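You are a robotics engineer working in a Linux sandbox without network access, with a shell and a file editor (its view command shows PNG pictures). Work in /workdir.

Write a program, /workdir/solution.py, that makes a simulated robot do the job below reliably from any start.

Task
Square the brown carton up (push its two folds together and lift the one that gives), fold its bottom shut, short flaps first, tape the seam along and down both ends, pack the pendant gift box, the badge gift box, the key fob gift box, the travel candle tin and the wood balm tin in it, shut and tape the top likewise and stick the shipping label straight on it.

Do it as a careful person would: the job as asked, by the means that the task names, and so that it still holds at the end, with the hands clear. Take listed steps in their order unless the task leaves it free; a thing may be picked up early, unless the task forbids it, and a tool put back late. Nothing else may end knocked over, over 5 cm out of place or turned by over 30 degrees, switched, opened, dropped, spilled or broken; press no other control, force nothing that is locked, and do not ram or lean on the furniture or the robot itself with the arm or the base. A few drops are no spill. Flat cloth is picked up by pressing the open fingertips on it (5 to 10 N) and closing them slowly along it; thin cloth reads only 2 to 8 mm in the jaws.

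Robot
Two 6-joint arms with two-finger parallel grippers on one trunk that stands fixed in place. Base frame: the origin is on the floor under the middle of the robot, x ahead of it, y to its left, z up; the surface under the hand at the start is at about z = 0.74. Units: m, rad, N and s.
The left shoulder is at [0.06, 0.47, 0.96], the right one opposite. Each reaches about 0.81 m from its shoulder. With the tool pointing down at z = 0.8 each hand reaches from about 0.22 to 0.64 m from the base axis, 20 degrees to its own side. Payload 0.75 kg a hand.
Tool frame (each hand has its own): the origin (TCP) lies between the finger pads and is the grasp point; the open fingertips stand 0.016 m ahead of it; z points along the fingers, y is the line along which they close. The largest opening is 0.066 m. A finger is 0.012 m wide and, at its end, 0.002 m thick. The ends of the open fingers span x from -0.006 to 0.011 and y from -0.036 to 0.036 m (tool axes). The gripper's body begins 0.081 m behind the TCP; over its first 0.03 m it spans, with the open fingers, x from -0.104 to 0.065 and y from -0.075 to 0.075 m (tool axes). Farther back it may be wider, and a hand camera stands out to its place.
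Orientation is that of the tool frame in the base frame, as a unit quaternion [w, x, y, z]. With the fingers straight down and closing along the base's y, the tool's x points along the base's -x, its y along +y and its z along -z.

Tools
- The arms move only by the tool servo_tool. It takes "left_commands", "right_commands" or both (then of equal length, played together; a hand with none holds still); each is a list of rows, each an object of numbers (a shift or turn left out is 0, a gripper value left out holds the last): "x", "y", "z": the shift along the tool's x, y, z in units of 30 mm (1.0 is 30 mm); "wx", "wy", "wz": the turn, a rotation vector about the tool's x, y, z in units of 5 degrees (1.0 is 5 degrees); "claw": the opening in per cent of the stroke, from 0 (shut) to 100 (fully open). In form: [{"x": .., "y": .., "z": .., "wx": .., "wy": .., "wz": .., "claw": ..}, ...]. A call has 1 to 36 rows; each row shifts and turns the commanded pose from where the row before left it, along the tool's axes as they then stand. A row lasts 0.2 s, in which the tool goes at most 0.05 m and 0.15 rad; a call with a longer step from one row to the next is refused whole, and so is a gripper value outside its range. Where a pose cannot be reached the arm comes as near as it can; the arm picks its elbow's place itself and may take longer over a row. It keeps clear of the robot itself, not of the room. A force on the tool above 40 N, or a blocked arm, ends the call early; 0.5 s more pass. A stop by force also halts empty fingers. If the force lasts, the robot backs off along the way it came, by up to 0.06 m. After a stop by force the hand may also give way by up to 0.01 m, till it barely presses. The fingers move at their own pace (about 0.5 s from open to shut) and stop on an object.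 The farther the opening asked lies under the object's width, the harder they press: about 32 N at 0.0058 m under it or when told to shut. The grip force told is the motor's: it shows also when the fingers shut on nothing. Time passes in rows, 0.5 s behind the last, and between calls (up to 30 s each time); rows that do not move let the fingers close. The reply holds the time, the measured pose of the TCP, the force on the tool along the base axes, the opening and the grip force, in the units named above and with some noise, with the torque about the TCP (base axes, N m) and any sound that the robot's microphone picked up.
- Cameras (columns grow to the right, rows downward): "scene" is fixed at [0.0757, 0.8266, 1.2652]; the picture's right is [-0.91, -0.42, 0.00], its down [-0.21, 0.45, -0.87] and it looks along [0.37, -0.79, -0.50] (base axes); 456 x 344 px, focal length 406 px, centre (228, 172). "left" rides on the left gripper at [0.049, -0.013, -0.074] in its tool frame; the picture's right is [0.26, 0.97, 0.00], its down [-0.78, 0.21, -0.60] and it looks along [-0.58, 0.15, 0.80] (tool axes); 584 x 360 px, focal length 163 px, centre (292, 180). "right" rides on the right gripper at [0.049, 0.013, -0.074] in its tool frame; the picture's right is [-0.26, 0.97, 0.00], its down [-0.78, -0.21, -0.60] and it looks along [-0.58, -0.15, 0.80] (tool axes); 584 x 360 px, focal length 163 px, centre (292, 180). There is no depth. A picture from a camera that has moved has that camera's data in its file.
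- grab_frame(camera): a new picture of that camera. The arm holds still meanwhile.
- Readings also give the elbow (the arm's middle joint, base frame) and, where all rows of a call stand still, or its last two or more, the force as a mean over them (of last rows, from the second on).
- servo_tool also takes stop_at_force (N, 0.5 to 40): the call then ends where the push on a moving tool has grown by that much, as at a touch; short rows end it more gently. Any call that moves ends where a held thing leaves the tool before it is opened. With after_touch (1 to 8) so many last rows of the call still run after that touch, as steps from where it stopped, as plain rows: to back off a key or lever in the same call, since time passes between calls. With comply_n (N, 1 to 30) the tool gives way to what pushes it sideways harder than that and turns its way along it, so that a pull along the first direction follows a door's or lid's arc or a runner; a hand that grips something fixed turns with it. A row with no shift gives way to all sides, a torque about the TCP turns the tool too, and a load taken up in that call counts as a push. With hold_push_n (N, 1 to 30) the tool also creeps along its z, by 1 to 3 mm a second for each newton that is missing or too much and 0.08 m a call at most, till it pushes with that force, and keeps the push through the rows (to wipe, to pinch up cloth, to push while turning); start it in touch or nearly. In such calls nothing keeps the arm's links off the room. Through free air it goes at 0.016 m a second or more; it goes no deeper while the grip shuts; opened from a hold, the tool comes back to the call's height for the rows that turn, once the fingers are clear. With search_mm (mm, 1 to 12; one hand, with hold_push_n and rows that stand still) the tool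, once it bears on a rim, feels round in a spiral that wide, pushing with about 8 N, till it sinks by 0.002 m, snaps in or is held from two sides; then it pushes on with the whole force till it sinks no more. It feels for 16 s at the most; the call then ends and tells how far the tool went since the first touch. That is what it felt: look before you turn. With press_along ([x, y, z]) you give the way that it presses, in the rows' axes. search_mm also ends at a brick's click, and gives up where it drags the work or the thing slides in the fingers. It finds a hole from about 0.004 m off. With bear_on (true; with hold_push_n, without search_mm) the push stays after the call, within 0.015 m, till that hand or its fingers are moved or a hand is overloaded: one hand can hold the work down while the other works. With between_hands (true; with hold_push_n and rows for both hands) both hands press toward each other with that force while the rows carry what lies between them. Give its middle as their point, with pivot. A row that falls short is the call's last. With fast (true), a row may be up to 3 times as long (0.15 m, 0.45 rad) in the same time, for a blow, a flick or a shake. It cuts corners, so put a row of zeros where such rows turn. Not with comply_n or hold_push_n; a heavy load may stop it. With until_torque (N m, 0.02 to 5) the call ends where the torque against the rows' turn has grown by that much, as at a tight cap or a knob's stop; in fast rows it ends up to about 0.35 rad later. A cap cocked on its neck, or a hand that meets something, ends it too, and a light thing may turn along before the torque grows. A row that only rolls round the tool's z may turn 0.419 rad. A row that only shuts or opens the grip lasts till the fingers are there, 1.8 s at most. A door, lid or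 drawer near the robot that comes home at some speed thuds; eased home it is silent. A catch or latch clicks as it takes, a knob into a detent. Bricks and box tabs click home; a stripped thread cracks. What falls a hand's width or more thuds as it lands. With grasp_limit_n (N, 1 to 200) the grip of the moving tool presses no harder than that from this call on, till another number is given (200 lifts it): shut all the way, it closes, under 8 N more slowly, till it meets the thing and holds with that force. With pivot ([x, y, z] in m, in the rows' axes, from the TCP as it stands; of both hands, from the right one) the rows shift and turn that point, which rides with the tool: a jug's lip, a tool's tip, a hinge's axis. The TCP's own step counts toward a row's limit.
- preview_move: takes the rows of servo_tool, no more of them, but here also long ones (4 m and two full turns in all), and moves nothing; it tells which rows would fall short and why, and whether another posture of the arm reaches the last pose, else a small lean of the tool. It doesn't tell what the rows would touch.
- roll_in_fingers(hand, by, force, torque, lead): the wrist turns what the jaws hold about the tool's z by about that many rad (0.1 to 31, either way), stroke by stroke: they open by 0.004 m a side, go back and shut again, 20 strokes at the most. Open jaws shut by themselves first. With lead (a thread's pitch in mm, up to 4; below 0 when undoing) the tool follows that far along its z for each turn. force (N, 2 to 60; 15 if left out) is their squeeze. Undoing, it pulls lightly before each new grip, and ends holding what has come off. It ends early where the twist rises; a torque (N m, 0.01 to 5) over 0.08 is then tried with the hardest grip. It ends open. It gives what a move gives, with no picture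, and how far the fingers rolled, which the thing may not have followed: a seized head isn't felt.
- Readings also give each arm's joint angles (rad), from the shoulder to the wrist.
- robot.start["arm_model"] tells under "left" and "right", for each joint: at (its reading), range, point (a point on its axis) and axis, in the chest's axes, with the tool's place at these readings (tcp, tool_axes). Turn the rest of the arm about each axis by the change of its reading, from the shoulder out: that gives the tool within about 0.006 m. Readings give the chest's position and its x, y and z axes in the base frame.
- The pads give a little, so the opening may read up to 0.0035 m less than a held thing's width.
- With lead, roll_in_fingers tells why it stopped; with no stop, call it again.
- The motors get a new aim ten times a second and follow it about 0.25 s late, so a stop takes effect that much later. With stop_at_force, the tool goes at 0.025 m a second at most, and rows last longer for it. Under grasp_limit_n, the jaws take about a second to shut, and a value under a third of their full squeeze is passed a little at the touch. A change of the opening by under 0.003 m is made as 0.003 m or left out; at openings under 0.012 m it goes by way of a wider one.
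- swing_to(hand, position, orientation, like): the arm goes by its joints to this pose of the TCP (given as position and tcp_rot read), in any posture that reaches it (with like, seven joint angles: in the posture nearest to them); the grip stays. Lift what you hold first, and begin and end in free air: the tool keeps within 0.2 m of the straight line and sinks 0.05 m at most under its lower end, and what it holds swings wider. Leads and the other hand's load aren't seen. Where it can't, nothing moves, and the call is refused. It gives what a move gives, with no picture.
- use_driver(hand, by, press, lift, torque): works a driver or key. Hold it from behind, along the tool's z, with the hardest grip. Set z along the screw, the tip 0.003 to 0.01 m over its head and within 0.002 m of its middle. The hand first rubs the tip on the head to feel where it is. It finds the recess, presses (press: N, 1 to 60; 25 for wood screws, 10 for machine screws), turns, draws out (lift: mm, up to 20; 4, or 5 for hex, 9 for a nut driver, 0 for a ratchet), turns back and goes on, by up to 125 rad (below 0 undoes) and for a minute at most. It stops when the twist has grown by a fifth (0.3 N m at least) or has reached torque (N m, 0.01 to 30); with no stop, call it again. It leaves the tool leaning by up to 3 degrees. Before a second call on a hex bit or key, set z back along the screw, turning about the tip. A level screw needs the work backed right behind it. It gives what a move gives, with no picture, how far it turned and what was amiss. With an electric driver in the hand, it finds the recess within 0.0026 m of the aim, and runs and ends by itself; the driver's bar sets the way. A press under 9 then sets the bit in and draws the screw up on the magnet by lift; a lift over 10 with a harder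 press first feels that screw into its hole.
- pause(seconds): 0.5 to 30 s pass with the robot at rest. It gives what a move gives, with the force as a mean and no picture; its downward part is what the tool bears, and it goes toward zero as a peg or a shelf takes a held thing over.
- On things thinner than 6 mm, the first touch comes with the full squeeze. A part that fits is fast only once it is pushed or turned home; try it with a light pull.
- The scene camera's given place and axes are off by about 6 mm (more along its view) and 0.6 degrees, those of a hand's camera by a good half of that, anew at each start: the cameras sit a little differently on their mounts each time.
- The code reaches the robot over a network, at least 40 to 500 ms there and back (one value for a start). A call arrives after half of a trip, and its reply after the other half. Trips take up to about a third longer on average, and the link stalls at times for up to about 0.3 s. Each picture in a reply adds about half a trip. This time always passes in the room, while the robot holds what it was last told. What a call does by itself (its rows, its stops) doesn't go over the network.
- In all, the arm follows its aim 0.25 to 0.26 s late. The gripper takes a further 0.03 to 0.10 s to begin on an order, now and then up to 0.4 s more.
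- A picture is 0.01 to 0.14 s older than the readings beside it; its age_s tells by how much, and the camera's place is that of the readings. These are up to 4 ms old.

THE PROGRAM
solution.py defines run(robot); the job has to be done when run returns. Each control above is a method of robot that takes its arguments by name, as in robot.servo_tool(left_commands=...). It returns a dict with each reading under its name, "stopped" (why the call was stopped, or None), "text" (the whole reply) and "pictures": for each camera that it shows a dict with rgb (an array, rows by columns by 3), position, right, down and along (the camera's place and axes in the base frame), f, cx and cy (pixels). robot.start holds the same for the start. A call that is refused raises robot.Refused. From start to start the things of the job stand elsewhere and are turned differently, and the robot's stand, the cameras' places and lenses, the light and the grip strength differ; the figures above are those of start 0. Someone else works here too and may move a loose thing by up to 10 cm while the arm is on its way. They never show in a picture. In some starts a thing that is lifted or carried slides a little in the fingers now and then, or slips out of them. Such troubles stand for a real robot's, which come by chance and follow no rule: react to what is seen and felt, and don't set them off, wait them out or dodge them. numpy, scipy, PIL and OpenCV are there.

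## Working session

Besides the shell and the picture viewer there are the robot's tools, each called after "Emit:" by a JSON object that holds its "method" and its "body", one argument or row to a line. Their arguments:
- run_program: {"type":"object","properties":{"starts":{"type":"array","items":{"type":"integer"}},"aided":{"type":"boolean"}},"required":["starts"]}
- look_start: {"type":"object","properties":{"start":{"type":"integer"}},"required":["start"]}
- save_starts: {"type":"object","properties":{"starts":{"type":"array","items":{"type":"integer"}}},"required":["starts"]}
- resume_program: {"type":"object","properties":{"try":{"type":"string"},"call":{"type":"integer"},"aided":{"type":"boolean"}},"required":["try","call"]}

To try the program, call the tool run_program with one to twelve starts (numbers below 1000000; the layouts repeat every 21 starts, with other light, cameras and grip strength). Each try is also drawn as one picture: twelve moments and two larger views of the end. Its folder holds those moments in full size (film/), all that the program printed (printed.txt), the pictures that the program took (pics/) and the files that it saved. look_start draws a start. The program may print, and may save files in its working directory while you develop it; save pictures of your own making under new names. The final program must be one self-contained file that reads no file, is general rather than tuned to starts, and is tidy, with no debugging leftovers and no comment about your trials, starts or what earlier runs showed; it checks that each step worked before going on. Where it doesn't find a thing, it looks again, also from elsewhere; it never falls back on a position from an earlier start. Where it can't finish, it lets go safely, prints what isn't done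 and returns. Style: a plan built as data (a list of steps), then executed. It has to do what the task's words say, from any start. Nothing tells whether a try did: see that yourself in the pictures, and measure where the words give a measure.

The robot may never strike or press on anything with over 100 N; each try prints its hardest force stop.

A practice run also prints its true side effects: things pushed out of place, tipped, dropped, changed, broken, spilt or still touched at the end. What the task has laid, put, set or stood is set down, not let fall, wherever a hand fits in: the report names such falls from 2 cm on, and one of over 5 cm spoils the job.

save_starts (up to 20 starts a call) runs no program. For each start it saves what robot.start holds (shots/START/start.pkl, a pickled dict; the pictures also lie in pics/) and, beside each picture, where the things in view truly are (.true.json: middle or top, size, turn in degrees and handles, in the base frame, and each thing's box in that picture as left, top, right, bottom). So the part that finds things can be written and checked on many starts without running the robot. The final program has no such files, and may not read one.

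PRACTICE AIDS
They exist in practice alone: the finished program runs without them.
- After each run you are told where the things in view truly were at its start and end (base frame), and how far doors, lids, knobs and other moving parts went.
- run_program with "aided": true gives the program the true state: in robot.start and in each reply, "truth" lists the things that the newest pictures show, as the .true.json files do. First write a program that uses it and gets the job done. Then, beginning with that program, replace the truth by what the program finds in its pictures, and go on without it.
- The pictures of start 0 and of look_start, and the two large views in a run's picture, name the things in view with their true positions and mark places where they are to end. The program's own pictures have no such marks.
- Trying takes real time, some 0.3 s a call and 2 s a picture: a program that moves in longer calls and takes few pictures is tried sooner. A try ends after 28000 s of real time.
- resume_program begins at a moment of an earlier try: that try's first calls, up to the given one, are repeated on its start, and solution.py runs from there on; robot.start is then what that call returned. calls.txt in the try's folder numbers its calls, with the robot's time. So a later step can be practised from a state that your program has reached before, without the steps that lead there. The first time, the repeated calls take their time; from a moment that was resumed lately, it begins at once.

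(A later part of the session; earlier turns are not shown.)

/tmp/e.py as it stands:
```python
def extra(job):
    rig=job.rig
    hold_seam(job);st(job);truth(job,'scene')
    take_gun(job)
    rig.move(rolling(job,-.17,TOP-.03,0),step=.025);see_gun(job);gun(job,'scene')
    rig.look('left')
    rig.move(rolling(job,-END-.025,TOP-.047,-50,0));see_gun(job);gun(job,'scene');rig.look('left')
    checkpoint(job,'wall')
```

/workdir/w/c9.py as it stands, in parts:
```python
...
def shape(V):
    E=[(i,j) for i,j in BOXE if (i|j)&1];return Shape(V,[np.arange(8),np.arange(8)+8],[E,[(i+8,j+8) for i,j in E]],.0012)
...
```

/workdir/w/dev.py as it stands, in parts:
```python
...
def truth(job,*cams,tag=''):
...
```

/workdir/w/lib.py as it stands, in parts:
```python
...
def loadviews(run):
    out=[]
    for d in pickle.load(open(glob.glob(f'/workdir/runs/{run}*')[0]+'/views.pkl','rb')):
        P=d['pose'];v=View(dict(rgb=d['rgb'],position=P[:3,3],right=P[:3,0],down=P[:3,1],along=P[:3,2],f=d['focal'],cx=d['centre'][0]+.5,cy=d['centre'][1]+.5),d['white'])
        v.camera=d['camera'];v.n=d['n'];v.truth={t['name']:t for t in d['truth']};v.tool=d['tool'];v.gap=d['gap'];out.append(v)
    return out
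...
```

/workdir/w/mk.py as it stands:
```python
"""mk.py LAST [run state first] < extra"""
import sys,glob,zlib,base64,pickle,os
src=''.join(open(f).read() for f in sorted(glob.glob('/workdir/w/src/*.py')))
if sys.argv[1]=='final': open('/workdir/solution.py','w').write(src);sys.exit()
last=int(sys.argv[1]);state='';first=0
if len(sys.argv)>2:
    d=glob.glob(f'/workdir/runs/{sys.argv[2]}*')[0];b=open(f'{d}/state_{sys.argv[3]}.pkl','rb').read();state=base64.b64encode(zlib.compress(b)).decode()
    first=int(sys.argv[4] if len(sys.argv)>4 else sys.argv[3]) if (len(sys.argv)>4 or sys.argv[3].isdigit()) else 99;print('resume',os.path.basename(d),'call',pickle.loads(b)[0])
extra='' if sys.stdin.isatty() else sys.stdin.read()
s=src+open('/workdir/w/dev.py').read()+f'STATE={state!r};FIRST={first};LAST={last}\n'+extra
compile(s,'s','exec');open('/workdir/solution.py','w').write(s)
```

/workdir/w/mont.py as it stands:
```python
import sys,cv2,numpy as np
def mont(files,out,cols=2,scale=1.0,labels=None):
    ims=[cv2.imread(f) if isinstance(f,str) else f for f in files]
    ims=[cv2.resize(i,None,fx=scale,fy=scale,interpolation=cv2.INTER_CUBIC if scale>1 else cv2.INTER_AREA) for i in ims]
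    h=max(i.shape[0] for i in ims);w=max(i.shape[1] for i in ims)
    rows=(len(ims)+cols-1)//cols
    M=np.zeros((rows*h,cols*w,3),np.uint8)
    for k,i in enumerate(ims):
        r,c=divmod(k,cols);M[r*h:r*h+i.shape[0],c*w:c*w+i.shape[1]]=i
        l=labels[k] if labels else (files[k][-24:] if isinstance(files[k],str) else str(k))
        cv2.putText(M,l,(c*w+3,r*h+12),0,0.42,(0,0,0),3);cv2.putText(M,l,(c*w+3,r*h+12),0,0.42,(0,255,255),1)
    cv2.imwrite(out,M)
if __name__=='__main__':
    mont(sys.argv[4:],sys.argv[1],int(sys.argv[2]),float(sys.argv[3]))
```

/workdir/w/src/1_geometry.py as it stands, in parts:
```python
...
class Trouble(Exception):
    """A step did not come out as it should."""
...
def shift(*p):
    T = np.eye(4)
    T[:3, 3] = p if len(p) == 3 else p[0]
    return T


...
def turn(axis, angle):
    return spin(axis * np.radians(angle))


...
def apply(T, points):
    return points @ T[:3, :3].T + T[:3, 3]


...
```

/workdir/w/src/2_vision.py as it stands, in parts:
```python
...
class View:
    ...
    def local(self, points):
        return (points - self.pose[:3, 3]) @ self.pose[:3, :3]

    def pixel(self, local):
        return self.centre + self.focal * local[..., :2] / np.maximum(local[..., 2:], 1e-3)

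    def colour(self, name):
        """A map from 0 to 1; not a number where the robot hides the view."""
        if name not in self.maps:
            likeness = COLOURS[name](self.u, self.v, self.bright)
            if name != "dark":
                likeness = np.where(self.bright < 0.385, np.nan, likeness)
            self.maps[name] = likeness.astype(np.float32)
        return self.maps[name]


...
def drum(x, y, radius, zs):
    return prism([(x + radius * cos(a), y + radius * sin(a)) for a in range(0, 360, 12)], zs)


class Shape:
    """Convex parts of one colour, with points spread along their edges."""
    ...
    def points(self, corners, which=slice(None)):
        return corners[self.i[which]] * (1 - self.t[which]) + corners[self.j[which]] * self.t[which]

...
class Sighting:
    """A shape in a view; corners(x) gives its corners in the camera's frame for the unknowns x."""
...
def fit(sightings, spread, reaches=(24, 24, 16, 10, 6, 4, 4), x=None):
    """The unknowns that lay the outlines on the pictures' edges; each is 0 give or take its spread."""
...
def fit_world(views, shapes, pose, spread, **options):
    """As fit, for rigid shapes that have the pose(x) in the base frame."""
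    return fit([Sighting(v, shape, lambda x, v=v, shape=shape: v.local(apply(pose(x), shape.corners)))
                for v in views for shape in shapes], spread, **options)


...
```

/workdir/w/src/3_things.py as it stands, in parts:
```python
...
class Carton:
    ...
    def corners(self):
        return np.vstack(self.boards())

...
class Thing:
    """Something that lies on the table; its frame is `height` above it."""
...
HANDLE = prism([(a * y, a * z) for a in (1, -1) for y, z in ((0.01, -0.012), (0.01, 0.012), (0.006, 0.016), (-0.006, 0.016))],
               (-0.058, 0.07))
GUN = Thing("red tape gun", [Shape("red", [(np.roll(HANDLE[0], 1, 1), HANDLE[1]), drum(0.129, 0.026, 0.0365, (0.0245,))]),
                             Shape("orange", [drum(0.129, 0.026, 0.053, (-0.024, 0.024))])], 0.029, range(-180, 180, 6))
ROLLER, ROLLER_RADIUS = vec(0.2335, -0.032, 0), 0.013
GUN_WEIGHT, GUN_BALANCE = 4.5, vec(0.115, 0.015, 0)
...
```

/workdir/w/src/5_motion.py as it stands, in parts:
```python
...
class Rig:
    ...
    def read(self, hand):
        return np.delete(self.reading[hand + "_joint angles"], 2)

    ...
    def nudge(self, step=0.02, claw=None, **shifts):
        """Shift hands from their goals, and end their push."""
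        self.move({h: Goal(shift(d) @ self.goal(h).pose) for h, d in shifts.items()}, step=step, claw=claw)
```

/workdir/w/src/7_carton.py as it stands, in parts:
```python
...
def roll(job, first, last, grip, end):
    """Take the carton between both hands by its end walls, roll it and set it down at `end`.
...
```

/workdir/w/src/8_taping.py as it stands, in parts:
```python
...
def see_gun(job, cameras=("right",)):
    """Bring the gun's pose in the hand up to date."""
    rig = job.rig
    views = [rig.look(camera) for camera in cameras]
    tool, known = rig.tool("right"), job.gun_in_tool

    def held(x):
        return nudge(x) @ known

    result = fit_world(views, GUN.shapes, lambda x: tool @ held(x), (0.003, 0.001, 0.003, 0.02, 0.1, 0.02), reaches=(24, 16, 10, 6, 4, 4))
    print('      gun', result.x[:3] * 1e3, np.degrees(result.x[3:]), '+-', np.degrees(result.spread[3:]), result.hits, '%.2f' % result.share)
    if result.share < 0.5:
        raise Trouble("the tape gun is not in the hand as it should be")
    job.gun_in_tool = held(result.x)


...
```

```bash
cd /workdir; cat w/lib.py w/v.py; cat /tmp/d.py; cat w/dry.py; cat runs/066_start14/printed.txt; ls runs/066_start14 runs/066_start14/pics | head -40
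```

```text
import glob,pickle,time,sys,os
for f in sorted(glob.glob('/workdir/w/src/*.py')): exec(compile(open(f).read(),f,'exec'))
np.set_printoptions(suppress=True,linewidth=200,precision=2)
sys.path.insert(0,'/workdir/w')
from mont import mont
def j6(q): return np.array([q[i] for i in(0,1,3,4,5,6)])
def mkview(pic,cam,white,joints=None):
    v=View(pic,white);v.camera=cam
    if cam!='scene': v.joints=inverse(cam,v.told@inv(MOUNT[cam]),joints) if 0 else joints;v.in_tool=inv(forward(cam,joints))@v.told
    return v
def overlay(v,shape,C,edge=None,scale=1):
    im=cv2.resize(v.rgb[...,::-1],None,fx=scale,fy=scale,interpolation=cv2.INTER_CUBIC)
    P=shape.points(C)
    for p in v.pixel(P[P[:,2]>.015]): cv2.circle(im,tuple(np.clip((p+.5)*scale,-9,9999).astype(int).tolist()),0,(255,0,0))
    if edge is not None:
        for p in edge: cv2.circle(im,tuple(((p+.5)*scale).astype(int).tolist()),1,(0,255,0))
    return im
BODY=np.vstack([block((-.002,.008),(-.035,.035),(.016,)),block((-.02,.02),(-.078,.078),(-.071,-.096)),block((.04,.062),(-.03,.03),(-.071,-.091)),block((-.115,0),(-.02,.02),(-.094,-.139)),block((-.03,.03),(-.03,.03),(-.2,))])
def loadviews(run):
    out=[]
    for d in pickle.load(open(glob.glob(f'/workdir/runs/{run}*')[0]+'/views.pkl','rb')):
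        P=d['pose'];v=View(dict(rgb=d['rgb'],position=P[:3,3],right=P[:3,0],down=P[:3,1],along=P[:3,2],f=d['focal'],cx=d['centre'][0]+.5,cy=d['centre'][1]+.5),d['white'])
        v.camera=d['camera'];v.n=d['n'];v.truth={t['name']:t for t in d['truth']};v.tool=d['tool'];v.gap=d['gap'];out.append(v)
    return out
def rectify(v,T,xs,ys,res=.0005,grid=.02,gamma=.8):
    us=np.arange(*xs,res);ws=np.arange(ys[1],ys[0],-res);U,W=np.meshgrid(us,ws)
    uv=v.pixel(v.local(apply(T,np.dstack([U,W,0*U])))).astype(np.float32)
    im=cv2.remap((255*(v.rgb[...,::-1]/255.)**gamma).astype(np.uint8),uv[...,0],uv[...,1],cv2.INTER_CUBIC)
    for u in np.arange(np.ceil(xs[0]/grid)*grid,xs[1]-res,grid):
        i=int((u-xs[0])/res);im[::5,i]=(255,0,0);cv2.putText(im,'%d'%round(u*1000),(i-12,25),0,.35,(0,0,0),1)
    for w in np.arange(np.ceil(ys[0]/grid)*grid,ys[1],grid):
        i=min(int((ys[1]-w)/res),len(ws)-1);im[i,::5]=(255,0,0);cv2.putText(im,'%d'%round(w*1000),(0,i),0,.35,(0,0,0),1)
    return im
import sys,glob,cv2,os
sys.path.insert(0,'/workdir/w')
from mont import mont
# usage: v.py run cols scale [filter numbers...]
run=sorted(glob.glob('/workdir/runs/*'))[-1] if sys.argv[1]=='-' else glob.glob(f'/workdir/runs/{int(sys.argv[1]):03d}_*')[0]
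fs=[f for f in sorted(glob.glob(run+'/pics/*.png'),key=lambda f:int(os.path.basename(f).split('_')[0])) if not os.path.basename(f).startswith('000')]
sel=sys.argv[4:]
if sel and sel[0] in('left','right','scene'): fs=[f for f in fs if sel[0] in f];sel=sel[1:]
if sel and ':' in sel[0]: fs=eval('fs['+sel[0]+']')
elif sel: fs=[f for f in fs if str(int(os.path.basename(f).split('_')[0])) in sel]
ims=[cv2.imread(f) for f in fs];ims=[i if 'scene' in f else i[::-1,::-1].copy() for i,f in zip(ims,fs)]
mont(ims,'/workdir/w/a.png',int(sys.argv[2]),float(sys.argv[3]),[os.path.basename(f) for f in fs]);print(run,[os.path.basename(f)[:-4] for f in fs])
exec(open('/workdir/w/dry.py').read()); job=load(sys.argv[1],sys.argv[2])
for name,a,args in PLAN[int(sys.argv[3] if len(sys.argv)>3 else sys.argv[2]):S.LAST+1]:
    print(name)
    try: a(job,*args)
    except Trouble as e:
        import traceback;print('TROUBLE',e,[f.lineno for f in traceback.extract_tb(e.__traceback__)])

if hasattr(S,'extra'):
    try: S.extra(job)
    except Trouble as e:
        import traceback;print('TROUBLE',e,[f.lineno for f in traceback.extract_tb(e.__traceback__)])
if len(sys.argv)>4: print(apply(job.rig.goal('right').pose,BODY).round(3)[4::4]*1e3)
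"""dry run of solution.py's plan on an ideal robot: checks reach, clearance"""
import sys,io,contextlib
sys.path.insert(0,'/workdir');sys.path.insert(0,'/workdir/w')
import solution as S,numpy as np
from solution import *
BODY=np.vstack([block((-.002,.008),(-.002,.002),(.016,)),block((-.02,.02),(-.078,.078),(-.071,-.096)),block((.04,.062),(-.03,.03),(-.071,-.091)),block((-.115,0),(-.02,.02),(-.094,-.139)),block((-.03,.03),(-.03,.03),(-.2,))])
LOW=.77;NOM={'red tape gun':shift(.357,-.308,.769)@turn(Z,5)}
def dry(job,verbose=True):
    rig=job.rig;rig.robot=type('R',(),dict(n=0,log=[],Refused=KeyError,T={}))()
    def play(self,tracks,claw=None,**o):
        out=[]
        for h,t in tracks.items():
            for q,g in t: self.arms[h].command(q,g)
            Q=np.array([q for q,g in t]);B=np.vstack([apply(forward(h,q),BODY[4:]) for q in Q]);r=max(norm(apply(forward(h,q),-Z*.2)-SHOULDER[h]) for q in Q)
            m=min((Q-JOINT_LOW).min(),(JOINT_HIGH-Q).min());slab=B[B[:,0]<.165]
            w=[t_ for t_,c in((f'reach {r:.3f}',r>.56),(f'margin {m:.2f}',m<.15),(f'q5 {abs(Q[:,4]).min():.2f}',abs(Q[:,4]).min()<.2),(f'low {B[:,2].min():.3f}',B[:,2].min()<LOW),('slab %.3f'%slab[:,2].min() if len(slab) else '',len(slab)>0 and slab[:,2].min()<.87),(f'far {B[:,0].max():.2f}',B[:,0].max()>.66)) if c]
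            if w: out.append(f"{h} {len(t)} rows to {place(t[-1][1].pose)*1e3} q {Q[-1].round(2).tolist()} "+' '.join(w))
            self.reading=dict(self.reading);self.reading[h+'_joint angles']=np.insert(Q[-1]-self.arms[h].offset,2,0)
        n=max(len(t) for t in tracks.values());d=min(np.linalg.norm(apply(forward('left',(tracks['left'][k][0] if 'left' in tracks else self.arms['left'].q)),BODY[4:])[:,None]-apply(forward('right',(tracks['right'][k][0] if 'right' in tracks else self.arms['right'].q)),BODY[4:])[None],axis=2).min() for k in range(n))
        if d<.07: out.append(f'hands {d:.3f}')
        if out: print('  line',[f.lineno for f in __import__('traceback').extract_stack() if f.filename.endswith('solution.py')][:-1],*out)
    def swing(self,h,q): self.arms[h].anchor(q-self.arms[h].offset,np.eye(4))
    Rig.play=play;Rig.swing=swing;Rig.look=lambda s,c:None;Rig.call=lambda *a,**k:None
    S.approach=lambda job,hand,th,above: (job.rig.travel({hand:above(NOM[th.name])}),NOM[th.name])[1];Rig.gap=lambda s,h:.02
    S.st=S.truth=S.gun=S.see_gun=S.checkpoint=lambda *a,**k:None;S.track=lambda *a,**k:True
def load(run,state):
    import glob,pickle
    n,d=pickle.load(open(glob.glob(f'/workdir/runs/{run}*')[0]+f'/state_{state}.pkl','rb'));job=object.__new__(Job);vars(job).update(FRESH());vars(job).update(unpack(d));dry(job);return job
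   114  l miss [-1.9  0.2 -1. ] [ 0.  -0.  -0.1] F [-1.8 -0.6 33.8] g58 r miss [-1.9 -1.2  1.1] [-0.1 -0.  -0. ] F [4.2 1.8 0.8] g0
   >> 115  c [412.4 -77.4 866. ] yaw 44.4 est-true [-1.9  5.6 -0. ] [ 0.  -0.4  0.7] wall 87.4 lb 96 fb 90 bb 90 rb 95
   G 126  roller [ -49.2 -300.6 -149.8] est-true [7.3 2.3 0. ] tau 90 lean 90 yaw -0 miss [-0.6 -0.3 -0.1] F [ 1.1  1.1 -0.8] g21.8
      gun [ 0.6 -0.5 -0.9] [-0.2 -0.2  0.5] +- [0.9 1.1 0.6] 23 0.48
FAILED at call 127 Trouble the tape gun is not in the hand as it should be ['extra:1259', 'take_gun:1092', 'see_gun:1076']
   >> 128  c [412.6 -77.5 866. ] yaw 44.5 est-true [-2.1  5.6 -0. ] [-0.  -0.3  0.7] wall 87.4 lb 96 fb 90 bb 90 rb 95
runs/066_start14:
calls.txt
film
film.png
log.pkl
pics
printed.txt
solution.py
views.pkl

runs/066_start14/pics:
144_scene.json
144_scene.png
148_scene.json
148_scene.png
150_right.json
150_right.png
151_scene.json
151_scene.png
153_right.json
153_right.png
160_right.json
160_right.png
161_right.json
161_right.png
162_scene.json
162_scene.png
```

View /workdir/start0/pics/000_scene.png

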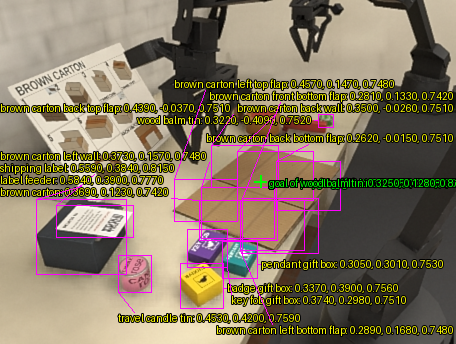

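```bash
cd /workdir; cat > /tmp/a.py <<'E'
exec(open('/workdir/w/lib.py').read())
V=loadviews('066');print([(v.n,v.camera) for v in V])
ims=[]
for v in V:
    if v.n in(121,122,120,119,118,127) and v.camera=='right' or v.n==128:
        t=v.truth.get('red tape gun');G=shift(t['handles'][0])@turn(Z,5) if t else None
        if t: print(v.n,t)
        im=cv2.resize(v.rgb[...,::-1],None,fx=1.5,fy=1.5,interpolation=cv2.INTER_CUBIC)
        if t:
          for s in GUN.shapes:
            P=s.points(v.local(apply(G,s.corners)))
            for p in v.pixel(P[P[:,2]>.015]): cv2.circle(im,tuple(np.clip((p+.5)*1.5,-9,9999).astype(int).tolist()),0,(255,0,0))
        ims.append(im)
mont(ims,'/workdir/w/a.png',2,1)
E
python3 /tmp/a.py; cat w/mont.py
```

```text
[(115, 'scene'), (117, 'right'), (118, 'scene'), (120, 'right'), (126, 'right'), (127, 'right'), (128, 'scene')]
120 {'name': 'red tape gun', 'centre': [0.449, -0.283, 0.769], 'size': [0.307, 0.125, 0.058], 'yaw': 5.0, 'tilt': 0, 'foot_top_z': [0.74, 0.798], 'handles': [[0.357, -0.308, 0.769]]}
127 {'name': 'red tape gun', 'centre': [0.448, -0.283, 0.769], 'size': [0.307, 0.125, 0.058], 'yaw': 4.0, 'tilt': 0, 'foot_top_z': [0.74, 0.798], 'handles': [[0.356, -0.307, 0.769]]}
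128 {'name': 'red tape gun', 'centre': [0.448, -0.283, 0.769], 'size': [0.307, 0.125, 0.058], 'yaw': 5.0, 'tilt': 0, 'foot_top_z': [0.74, 0.798], 'handles': [[0.356, -0.307, 0.769]]}
import sys,cv2,numpy as np
def mont(files,out,cols=2,scale=1.0,labels=None):
    ims=[cv2.imread(f) if isinstance(f,str) else f for f in files]
    ims=[cv2.resize(i,None,fx=scale,fy=scale,interpolation=cv2.INTER_CUBIC if scale>1 else cv2.INTER_AREA) for i in ims]
    h=max(i.shape[0] for i in ims);w=max(i.shape[1] for i in ims)
    rows=(len(ims)+cols-1)//cols
    M=np.zeros((rows*h,cols*w,3),np.uint8)
    for k,i in enumerate(ims):
        r,c=divmod(k,cols);M[r*h:r*h+i.shape[0],c*w:c*w+i.shape[1]]=i
        l=labels[k] if labels else (files[k][-24:] if isinstance(files[k],str) else str(k))
        cv2.putText(M,l,(c*w+3,r*h+12),0,0.42,(0,0,0),3);cv2.putText(M,l,(c*w+3,r*h+12),0,0.42,(0,255,255),1)
    cv2.imwrite(out,M)
if __name__=='__main__':
    mont(sys.argv[4:],sys.argv[1],int(sys.argv[2]),float(sys.argv[3]))
```

View /workdir/w/a.png

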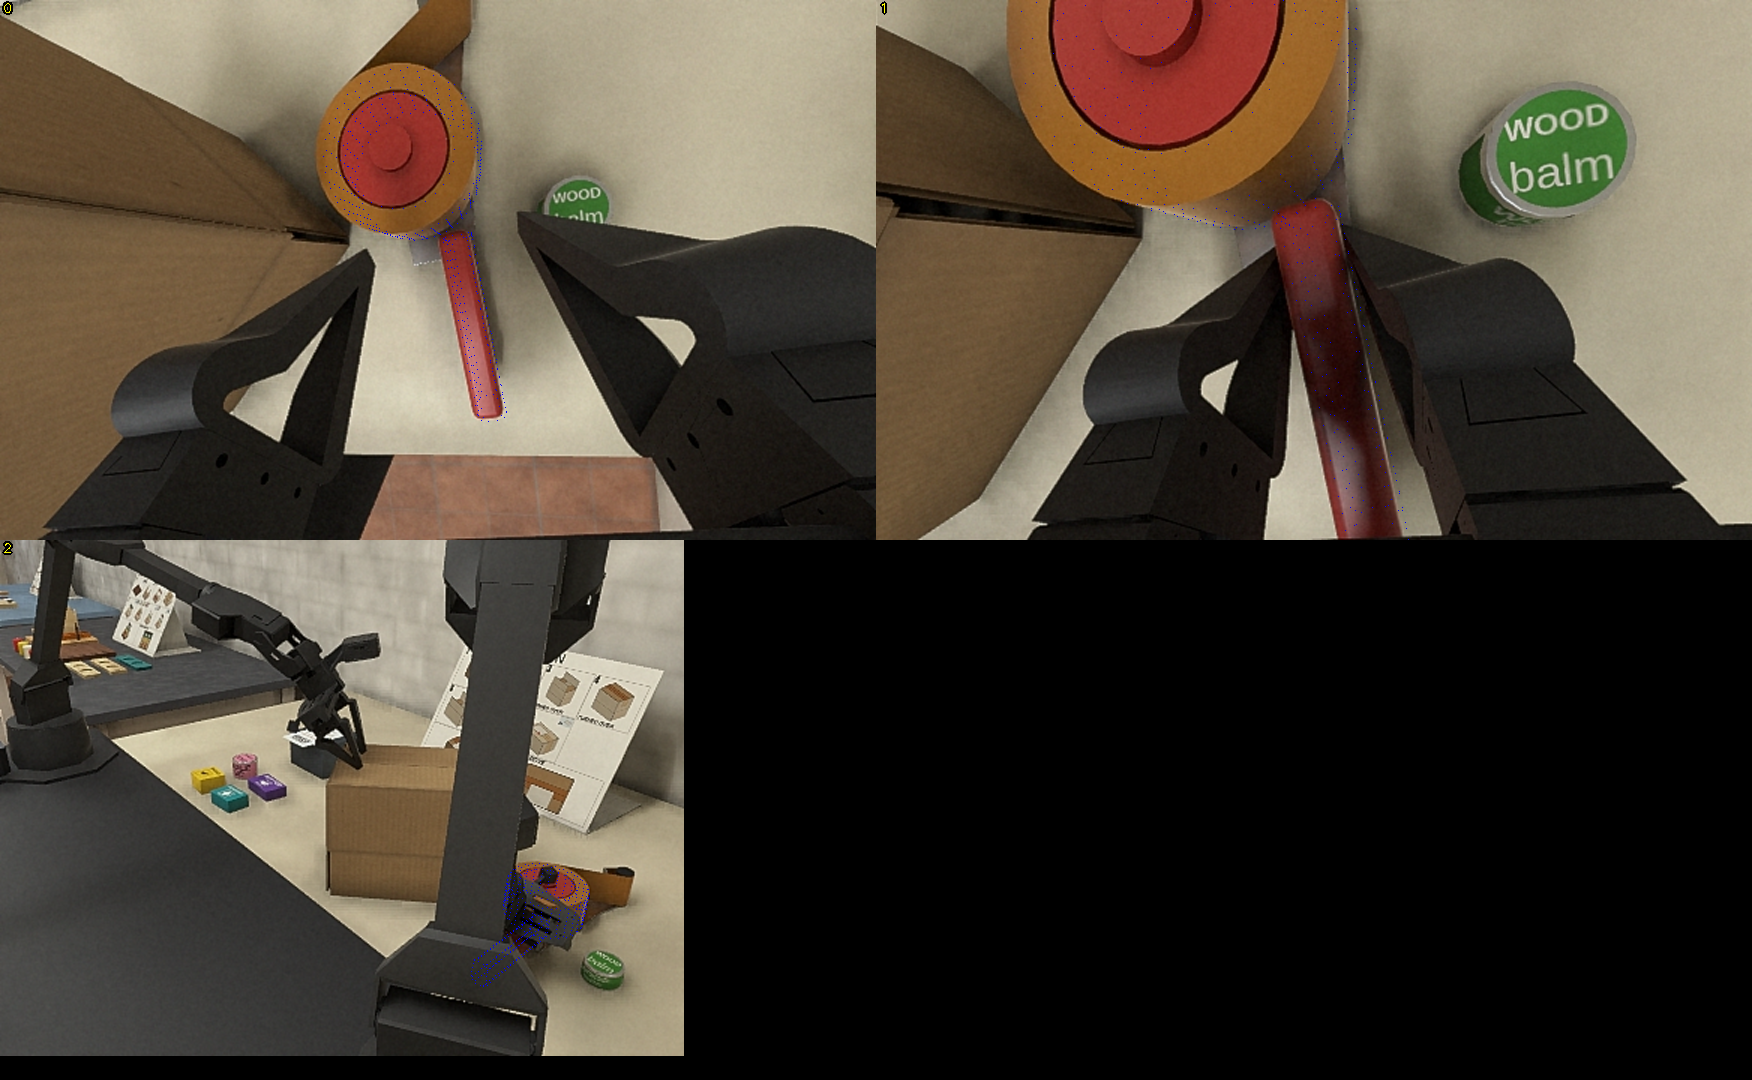

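```bash
cd /workdir; python3 - <<'E'
import re
p='w/src/2_vision.py';s=open(p).read()
s=s.replace('''            if name != "dark":''','''            if name not in ("dark", "red"):''')
open(p,'w').write(s)
E
cat > /tmp/a.py <<'E'
exec(open('/workdir/w/lib.py').read())
V=loadviews('066')
ims=[]
for v in V:
    if v.n in(120,127) and v.camera=='right':
        t=v.truth.get('red tape gun');G=shift(t['handles'][0])@turn(Z,4.5)
        S=[Sighting(v,s,lambda x,s=s:v.local(apply(G@nudge(x),s.corners))) for s in GUN.shapes]
        r=fit(S,(.004,.004,.004,.03,.05,.03),reaches=(16,10,6,4,4));print(r.x[:3]*1e3,np.degrees(r.x[3:]),r.spread[:3]*1e3,np.degrees(r.spread[3:]),r.hits,r.share)
        im=cv2.resize(v.rgb[...,::-1],None,fx=2,fy=2,interpolation=cv2.INTER_CUBIC)
        for s in S:
            P=s.shape.points(s.corners(r.x))
            for p in v.pixel(P[P[:,2]>.015]): cv2.circle(im,tuple(np.clip((p+.5)*2,-9,9999).astype(int).tolist()),1,(255,0,0),-1)
            for p in s.edge: cv2.circle(im,tuple(((p+.5)*2).astype(int).tolist()),2,(0,255,0))
        ims.append(im[:,150:850])
mont(ims,'/workdir/w/a.png',2,1)
E
python3 /tmp/a.py
```

```text
[1.77 2.23 0.96] [-0.36 -0.64  0.95] [0.56 0.4  1.5 ] [1.12 0.74 0.25] 153 0.884393063583815
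[1.48 2.62 1.12] [ 0.16 -0.02  0.37] [0.65 0.33 1.54] [0.82 0.87 0.33] 64 0.6037735849056604
```

View /workdir/w/a.png

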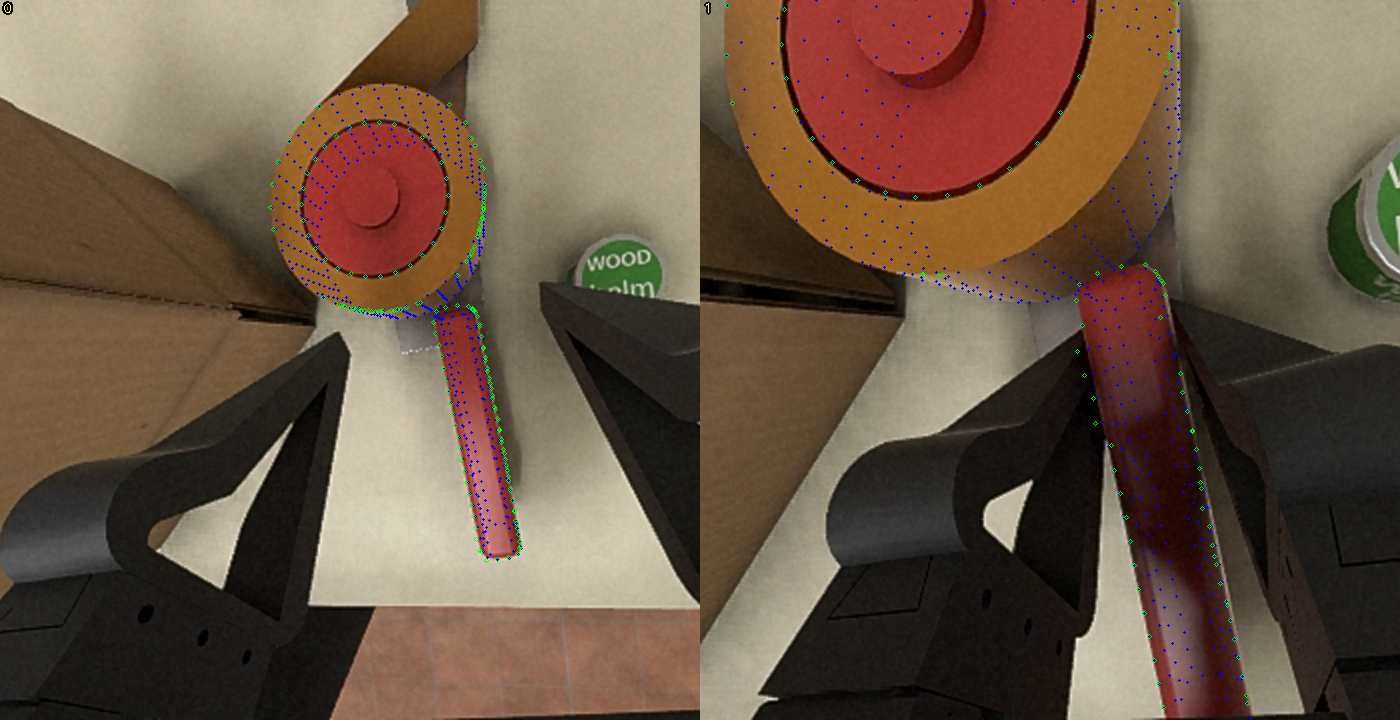

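```bash
cd /workdir; python3 - <<'E'
p='w/src/3_things.py';s=open(p).read()
s=s.replace('''GUN = Thing("red tape gun", [Shape("red", [(np.roll(HANDLE[0], 1, 1), HANDLE[1]), drum(0.129, 0.026, 0.0365, (0.0245,))]),
                             Shape("orange", [drum(0.129, 0.026, 0.053, (-0.024, 0.024))])], 0.029, range(-180, 180, 6))
''','''HANDLE_AND_HUB = Shape("red", [(np.roll(HANDLE[0], 1, 1), HANDLE[1]), drum(0.129, 0.026, 0.0365, (0.0245,))], 0.003)
TAPE_ROLL = Shape("orange", [drum(0.129, 0.026, 0.053, (-0.024, 0.024))])
GUN = Thing("red tape gun", [HANDLE_AND_HUB, TAPE_ROLL], 0.029, range(-180, 180, 6))
''')
open(p,'w').write(s)
p='w/src/8_taping.py';s=open(p).read()
s=s.replace("fit_world(views, GUN.shapes, lambda x: tool @ held(x)","fit_world(views, [HANDLE_AND_HUB], lambda x: tool @ held(x)")
s=s.replace('''    if result.share < 0.5:
        raise Trouble("the tape gun''','''    if result.hits < 25:
        raise Trouble("the tape gun''')
open(p,'w').write(s)
E
python3 w/mk.py 5 065 6 </tmp/e.py; python3 /tmp/d.py 065 6
```

```text
resume 065_start14 call 111
  line [1263] right 11 rows to [ 636.8 -289.8  965.2] q [0.0, 0.72, 1.21, 1.3, 1.18, -0.85] far 0.72
```

Emit:
{"method": "resume_program", "body": {
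  "try": "065_start14",
  "call": 111,
  "aided": true
}}

```text
start 14: the program ran to its end; ended at 274 s after 25 calls; force stops 0; side effects: order carton back bottom is still touched; order carton front bottom is still touched; order gun is still touched; picture: runs/067_start14/film.png
truly, at the start (base frame, m): brown carton middle [0.425, 0.105, 0.742], turned -90.0 degrees; pendant gift box middle [0.31, 0.295, 0.753], turned -86.0 degrees; brown carton inside top [0.38, 0.105, 0.818], turned -90.0 degrees; badge gift box middle [0.315, 0.39, 0.756], turned -96.0 degrees; key fob gift box middle [0.395, 0.3, 0.751], turned -93.0 degrees; travel candle tin middle [0.405, 0.4, 0.759], turned -90.0 degrees; wood balm tin middle [0.435, -0.39, 0.752], turned -90.0 degrees; shipping label middle [0.54, 0.34, 0.815], turned -90.0 degrees; brown carton back bottom flap middle [0.336, -0.045, 0.751], turned to 0.0 degrees (shut 90.0, open 0.0); brown carton right bottom flap middle [0.34, -0.08, 0.744], turned to -0.0 degrees (shut 90.0, open 0.0); brown carton front bottom flap middle [0.336, 0.105, 0.742], turned to 0.0 degrees (shut 90.0, open 0.0); brown carton back wall middle [0.425, -0.045, 0.751], turned to 178.0 degrees (shut 90.0, open 0.0); brown carton left bottom flap middle [0.34, 0.14, 0.748], turned to 0.0 degrees (shut 90.0, open 0.0); brown carton left wall middle [0.425, 0.14, 0.748], turned to 2.0 degrees (shut 90.0, open 0.0); brown carton back top flap middle [0.514, -0.045, 0.751], turned to 0.0 degrees (shut 90.0, open 0.0); label feeder middle [0.566, 0.34, 0.777], turned -90.0 degrees
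truly, at the end (base frame, m): brown carton middle [0.357, -0.13, 0.866], turned -45.0 degrees; pendant gift box middle [0.31, 0.295, 0.753], turned -86.0 degrees; brown carton inside top [0.411, -0.075, 0.911], turned -45.0 degrees; badge gift box middle [0.315, 0.39, 0.756], turned -96.0 degrees; key fob gift box middle [0.395, 0.3, 0.751], turned -93.0 degrees; travel candle tin middle [0.405, 0.4, 0.759], turned -90.0 degrees; wood balm tin middle [0.435, -0.39, 0.752], turned -90.0 degrees; shipping label middle [0.54, 0.34, 0.815], turned -90.0 degrees; brown carton left bottom flap middle [0.359, -0.027, 0.909], turned to 95.7 degrees (shut 90.0, open 0.0); red tape gun middle [0.616, -0.28, 0.929], turned 135.0 degrees; brown carton left wall middle [0.334, 0.001, 0.866], turned to 87.4 degrees (shut 90.0, open 0.0); brown carton front bottom flap middle [0.384, -0.103, 0.917], turned to 90.4 degrees (shut 90.0, open 0.0); brown carton back bottom flap middle [0.443, -0.052, 0.917], turned to 90.5 degrees (shut 90.0, open 0.0); brown carton back wall middle [0.469, -0.025, 0.866], turned to 92.6 degrees (shut 90.0, open 0.0); brown carton right bottom flap middle [0.467, -0.128, 0.91], turned to 95.4 degrees (shut 90.0, open 0.0); brown carton left top flap middle [0.334, 0.001, 0.781], turned to 0.0 degrees (shut 90.0, open 0.0)
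truly, parts that move: brown carton back bottom flap turns from 90 (shut) to 0 (open) degrees: 0 at the start, 0 to 90.5 on the way, 90.5 at the end; brown carton right bottom flap turns from 90 (shut) to 0 (open) degrees: -0 at the start, -0 to 95.4 on the way, 95.4 at the end; brown carton front bottom flap turns from 90 (shut) to 0 (open) degrees: 0 at the start, 0 to 90.5 on the way, 90.4 at the end; brown carton back wall turns from 90 (shut) to 0 (open) degrees: 178 at the start, 92.6 to 178 on the way, 92.6 at the end; brown carton left bottom flap turns from 90 (shut) to 0 (open) degrees: 0 at the start, 0 to 95.7 on the way, 95.7 at the end; brown carton left wall turns from 90 (shut) to 0 (open) degrees: 2 at the start, 2 to 87.4 on the way, 87.4 at the end; brown carton back top flap turns from 90 (shut) to 0 (open) degrees: 0 at the start, 0 to 0.5 on the way, 0.5 at the end; brown carton right wall turns from 90 (shut) to 0 (open) degrees: 87.4 at the start, 87.4 to 87.4 on the way, 87.4 at the end
   114  l miss [-1.9  0.2 -1. ] [ 0.  -0.  -0.1] F [-1.8 -0.6 33.8] g58 r miss [-1.9 -1.2  1.1] [-0.1 -0.  -0. ] F [4.2 1.8 0.8] g0
   >> 115  c [412.4 -77.4 866. ] yaw 44.4 est-true [-1.9  5.6 -0. ] [ 0.  -0.4  0.7] wall 87.4 lb 96 fb 90 bb 90 rb 95
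   G 124  roller [ -46.7 -299.7 -149.7] est-true [ 4.9  1.1 -0. ] tau 90 lean 90 yaw 0 miss [ 1.1 -0.4 -0.2] F [-2.9 -0.2  1.5] g21.8
      gun [-0.4 -1.3 -1.5] [-0.7  0.5  0.6] +- [0.7 0.8 0.3] 105 0.82
   G 125  roller [ -46.7 -299.7 -149.7] est-true [2.6 1.  2.7] tau 90 lean 90 yaw 0 miss [ 1.1 -0.4 -0.2] F [-2.9 -0.2  1.5] g21.8
      gun [ 0.8 -0.9 -0.2] [-0.2 -1.8 -0.4] +- [0.6 0.9 0.3] 106 0.83
   G 128  roller [ -37.8 -291.2 -110.2] est-true [ 0.1 -2.2  2.7] tau 38 lean 21 yaw -53 miss [ 0.   2.3 -0.9] F [ 1.2 -0.2 -9. ] g21.8
      gun [0.5 1.7 1.5] [ 0.9 -2.  -0.3] +- [0.6 0.8 0.3] 104 0.83
   G 131  roller [   3.3 -172.   -17.4] est-true [ 4.8  1.4 -1.6] tau 0 lean -2 yaw -1 miss [ 0.6  0.2 -0.2] F [ 1.8 -2.  -8. ] g21.8
      gun [0.4 0.7 0.4] [-0.  0.  0.] +- [0.7 0.7 0.3] 104 0.81
   G 135  roller [  -5.  -150.7  -42.6] est-true [ 5.6  2.3 -1. ] tau -50 lean -1 yaw -1 miss [0.7 0.4 3.2] F [-7.2  7.7 -3.9] g21.8
```

```bash
cd /workdir; cat > /tmp/a.py <<'E'
exec(open('/workdir/w/lib.py').read())
V=loadviews('067');print([(v.n,v.camera) for v in V])
ims=[(v.rgb[...,::-1] if v.camera=='scene' else v.rgb[::-1,::-1,::-1]).copy() for v in V[-6:]]
mont(ims,'/workdir/w/a.png',3,1,[f'{v.n} {v.camera}' for v in V[-6:]])
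E
python3 /tmp/a.py; ls runs/067_start14/film
```

```text
[(115, 'scene'), (117, 'right'), (118, 'scene'), (120, 'right'), (124, 'right'), (125, 'right'), (128, 'right'), (130, 'right'), (131, 'scene'), (132, 'left'), (134, 'right'), (135, 'scene'), (136, 'left')]
00_225s.png
01_226s.png
02_226s.png
03_233s.png
04_237s.png
05_250s.png
06_250s.png
07_266s.png
08_267s.png
09_273s.png
10_273s.png
11_274s.png
```

View /workdir/w/a.png

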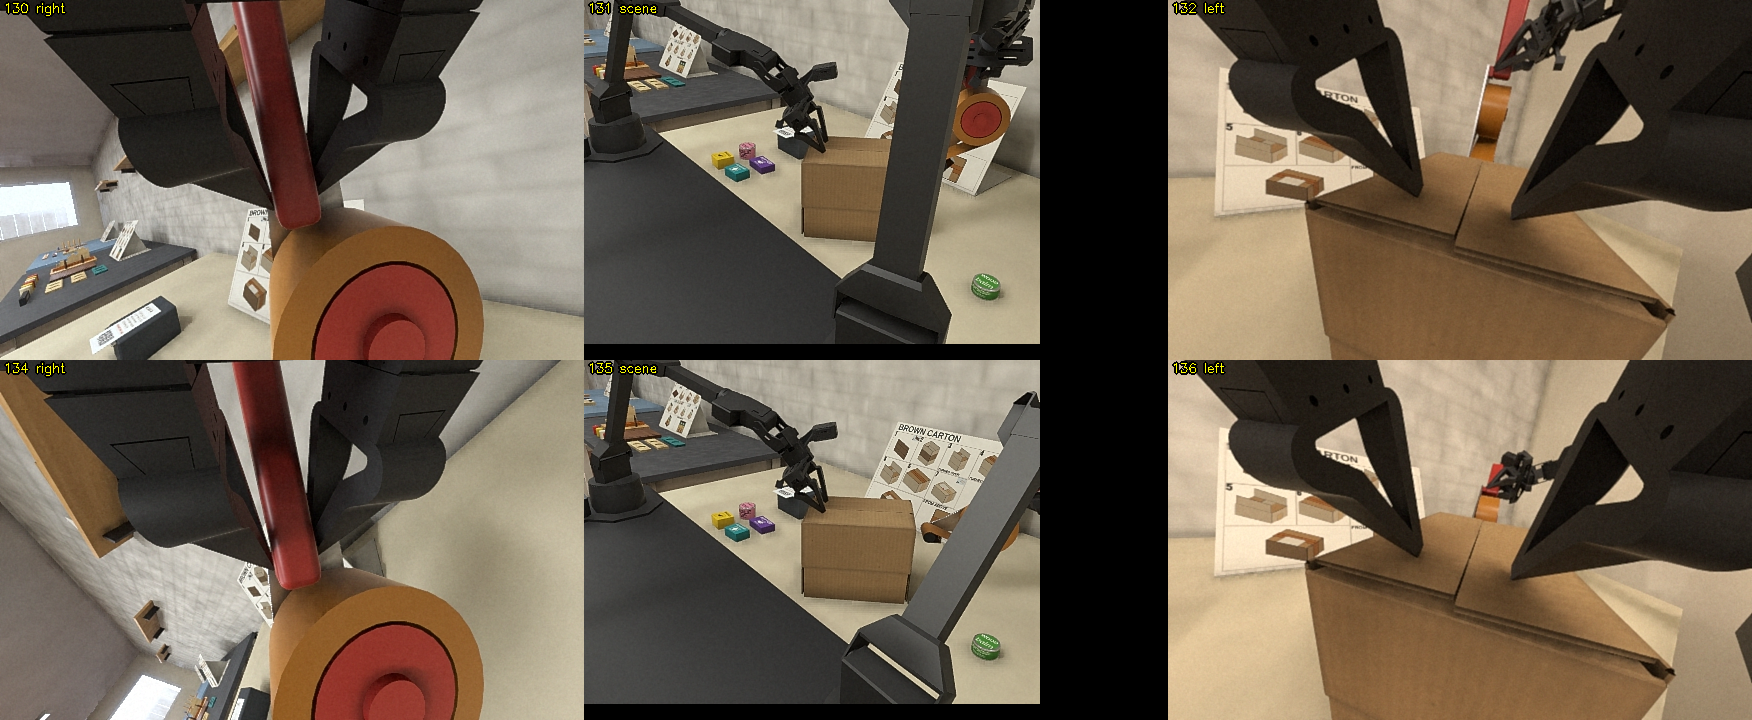

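View /workdir/runs/067_start14/film.png

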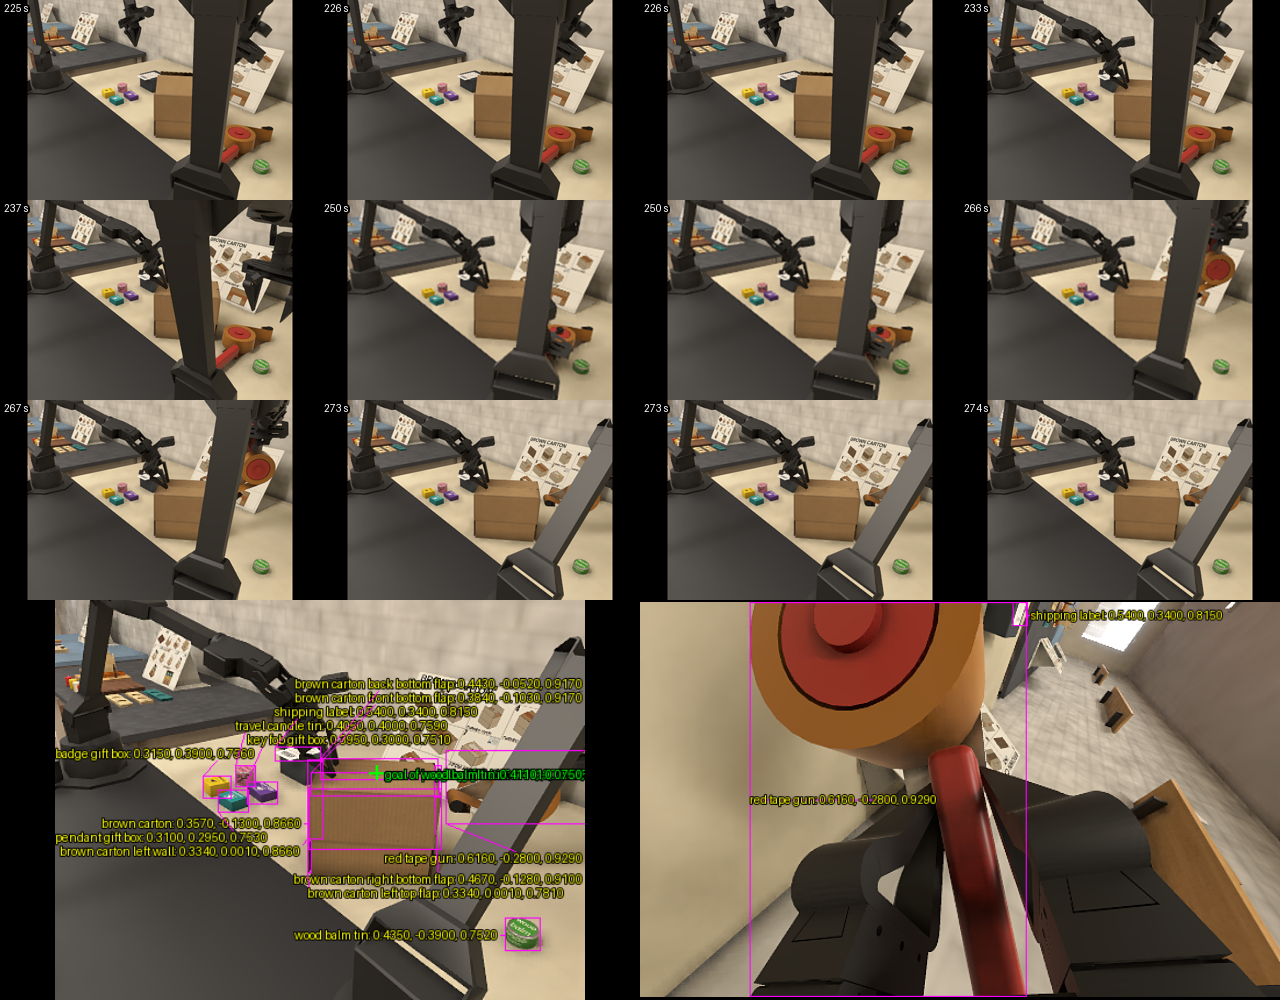

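```bash
cd /workdir; grep -l -E "rip|snap" runs/*/printed.txt | tr '\n' ' '; for r in $(grep -l -E "snap" runs/*/printed.txt | tail -2); do echo == $r; cut -c1-220 $r | tail -40; done
```

```text
runs/003_start4/printed.txt runs/030_start14/printed.txt runs/039_start14/printed.txt runs/040_start14/printed.txt runs/044_start14/printed.txt runs/045_start14/printed.txt runs/046_start14/printed.txt runs/047_start14/printed.txt == runs/046_start14/printed.txt
   G 1 roller [0.356 0.007 0.93 ] u [ 0.34 -0.49 -0.8 ] w [-0.83 -0.56 -0.  ] in hand [183. -10.  -2.] gap 0.0242 F [ 0.3 -7.6  4. ] [-0.62, -0.35, 0.21] 
   >> 3 c [ 0.409 -0.071  0.866] l [-0.57  0.82 -0.  ] h [-0. -0. -1.] wall 87.7 bb 90.6 lb 104.9 fb 90.7 rb 101.7
   roller 5 s 96.6 y 1.1 z 9.7 tau 40 lean -0 yaw -1 hand [181. -22.  -3.] F [-2.9  3.   7.5]  
   roller 7 s 114.5 y -1.6 z 11.6 tau 35 lean -1 yaw 1 hand [184.  11.   2.] F [-5.9  5.6 -2.2]  
55
   roller 17 s 143.2 y 0.1 z -28.5 tau 51 lean 3 yaw 0 hand [182.  22.  -0.] F [ 1.5 -0.6 -8.5]  
   roller 19 s 134.6 y 2.4 z -32.3 tau 45 lean 2 yaw 1 hand [181.  40.  -1.] F [11.2 -7.4 -6.4]  
   20 serv heard: snap
   roller 21 s 133.8 y 3.8 z -38.2 tau 40 lean 1 yaw 1 hand [178.  53.  -1.] F [12.3 -8.3 -6.3]  
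   roller 23 s 135.7 y 4.7 z -47.0 tau 35 lean 1 yaw 1 hand [174.  67.  -0.] F [12.1 -6.9 -6.5]  
   roller 25 s 135.5 y 1.0 z -56.6 tau 35 lean 0 yaw 2 hand [174.  68.   1.] F [-2.3  4.5 -1.8]  
   roller 27 s 185.1 y 0.2 z -24.2 tau 37 lean 1 yaw 2 hand [175.  68.  -2.] F [-8.9  6.8 -3.8]  
65
   roller 37 s 145.2 y 0.2 z -21.9 tau 61 lean 3 yaw 1 hand [177.  64.  -3.] F [11.  -8.7 -7.2]  
   roller 39 s 129.4 y 6.6 z -22.7 tau 59 lean 3 yaw -1 hand [175.  65.  -2.] F [13.7 -7.1 -6.2]  
   40 serv heard: rip
   roller 41 s 120.7 y 9.3 z -31.9 tau 56 lean 3 yaw -1 hand [175.  73.  -1.] F [13.7 -7.1 -7.2]  
   roller 43 s 112.4 y 7.2 z -37.3 tau 53 lean 3 yaw -1 hand [174.  78.   2.] F [12.5 -6.  -6.9]  
   roller 45 s 111.7 y 5.0 z -44.8 tau 53 lean 2 yaw -1 hand [170.  79.   1.] F [-2.2  6.2 -2.8]  
   roller 47 s 157.6 y 0.8 z -7.7 tau 56 lean 2 yaw 1 hand [171.  79.  -2.] F [-9.8  7.2 -5.2]  
78
   roller 57 s 139.2 y 7.7 z -74.3 tau 79 lean 6 yaw 1 hand [171.  78.  -5.] F [-0.7  0.5 -2.8] stopped in row 8 (right hand): the force on the tool passed its limit at 40 N (the readings are from after the stop); the co
   roller 59 s 121.8 y 12.4 z -91.4 tau 82 lean 8 yaw 2 hand [172.  76.  -4.] F [-3.7  1.6  1. ] stopped in row 6 (right hand): the force on the tool passed its limit at 40 N (the readings are from after the stop); the c
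   roller 61 s 79.0 y -10.0 z 43.1 tau 78 lean 1 yaw 0 hand [172.  76.  -2.] F [ 9.8 -7.7 -6.7]  
   roller 63 s 64.0 y -10.6 z 44.1 tau 78 lean 1 yaw 0 hand [172.  77.  -2.] F [ 9.5 -9.1 -6.8]  
   roller 65 s 69.7 y -7.1 z 33.7 tau 77 lean 1 yaw 1 hand [172.  76.  -4.] F [-6.2  4.7 -2.8]  
   66 serv heard: snap
   roller 67 s 136.5 y -6.4 z 61.5 tau 77 lean 0 yaw 1 hand [173.  77.  -5.] F [-10.2   7.6  -4.6]  
== runs/047_start14/printed.txt
   G 1 roller [ 0.487 -0.2    0.972] u [-0.09  0.03 -1.  ] w [-0.8  -0.6   0.05] in hand [194.  33.   4.] gap 0.0218 F [-5.6 -2.7 -5.3] [0.05, 0.05, -0.14] 
   >> 3 c [ 0.408 -0.071  0.866] l [-0.56  0.83  0.  ] h [-0.01  0.   -1.  ] wall 87.7 bb 90.6 lb 103.6 fb 90.7
   4 l err [ 2. -2. 12.] [-1. -1. -0.] F [-0.2  2.1 13.4] r err [0. 1. 0.] [-0. -0.  0.] F [-3.  -2.2 -4.1] 

PRESS -0.112
   roller 14 s -139.4 y -2.9 z -77.1 tau -52 lean 1 yaw 1 hand [202.  29.   2.] F [-2.7 -6.8 -9.8]  
[-126 -2 -80 t-50 F-7] [-125 -1 -74 t-49 F-6] [-125 -1 -66 t-49 F-5] [-125 -3 -60 t-49 F-6] [-126 -2 -53 t-49 F-4] [-127 -3 -48 t-48 F-4] [-126 0 -40 t-48 F-4] [-125 1 -33 t-48 F-4] [-125 -1 -28 t-48 F-3] [-126 4 -20 t-4

PRESS -0.098
   roller 46 s -138.8 y -0.8 z -75.4 tau -51 lean 1 yaw 0 hand [203.  25.   1.] F [-3.2 -6.3 -9.4]  
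[-126 5 -85 t-47 F-8] [-126 0 -86 t-45 F-7] [-125 3 -77 t-45 F-5] [-126 1 -71 t-44 F-5] [-125 5 -64 t-44 F-5] [-125 0 -58 t-44 F-5] [-125 1 -52 t-44 F-3] [-124 3 -46 t-43 F-4] [-125 3 -40 t-43 F-3] [-125 3 -32 t-43 F-3] 

PRESS -0.084
   roller 78 s -140.5 y -2.8 z -78.0 tau -51 lean 1 yaw 1 hand [206.   7.   6.] F [ -4.1  -5.9 -10.2]  
[-125 4 -99 t-43 F-9] [-124 4 -96 t-41 F-7] [-123 3 -92 t-40 F-6] [-124 3 -85 t-40 F-7] [-124 1 -78 t-40 F-6] [-125 6 -71 t-40 F-6] [-124 7 -64 t-40 F-6] [-124 6 -59 t-39 F-5] [-124 6 -53 t-39 F-4] [-124 6 -46 t-39 F-5] 
[-123 7 -38 t-39 F-4]    roller 102 s -173.1 y 6.1 z -20.1 tau -43 lean -0 yaw -1 hand [206. -25.   2.] F [ 3.8  5.  -2.8]  
   103 serv heard: snap
```

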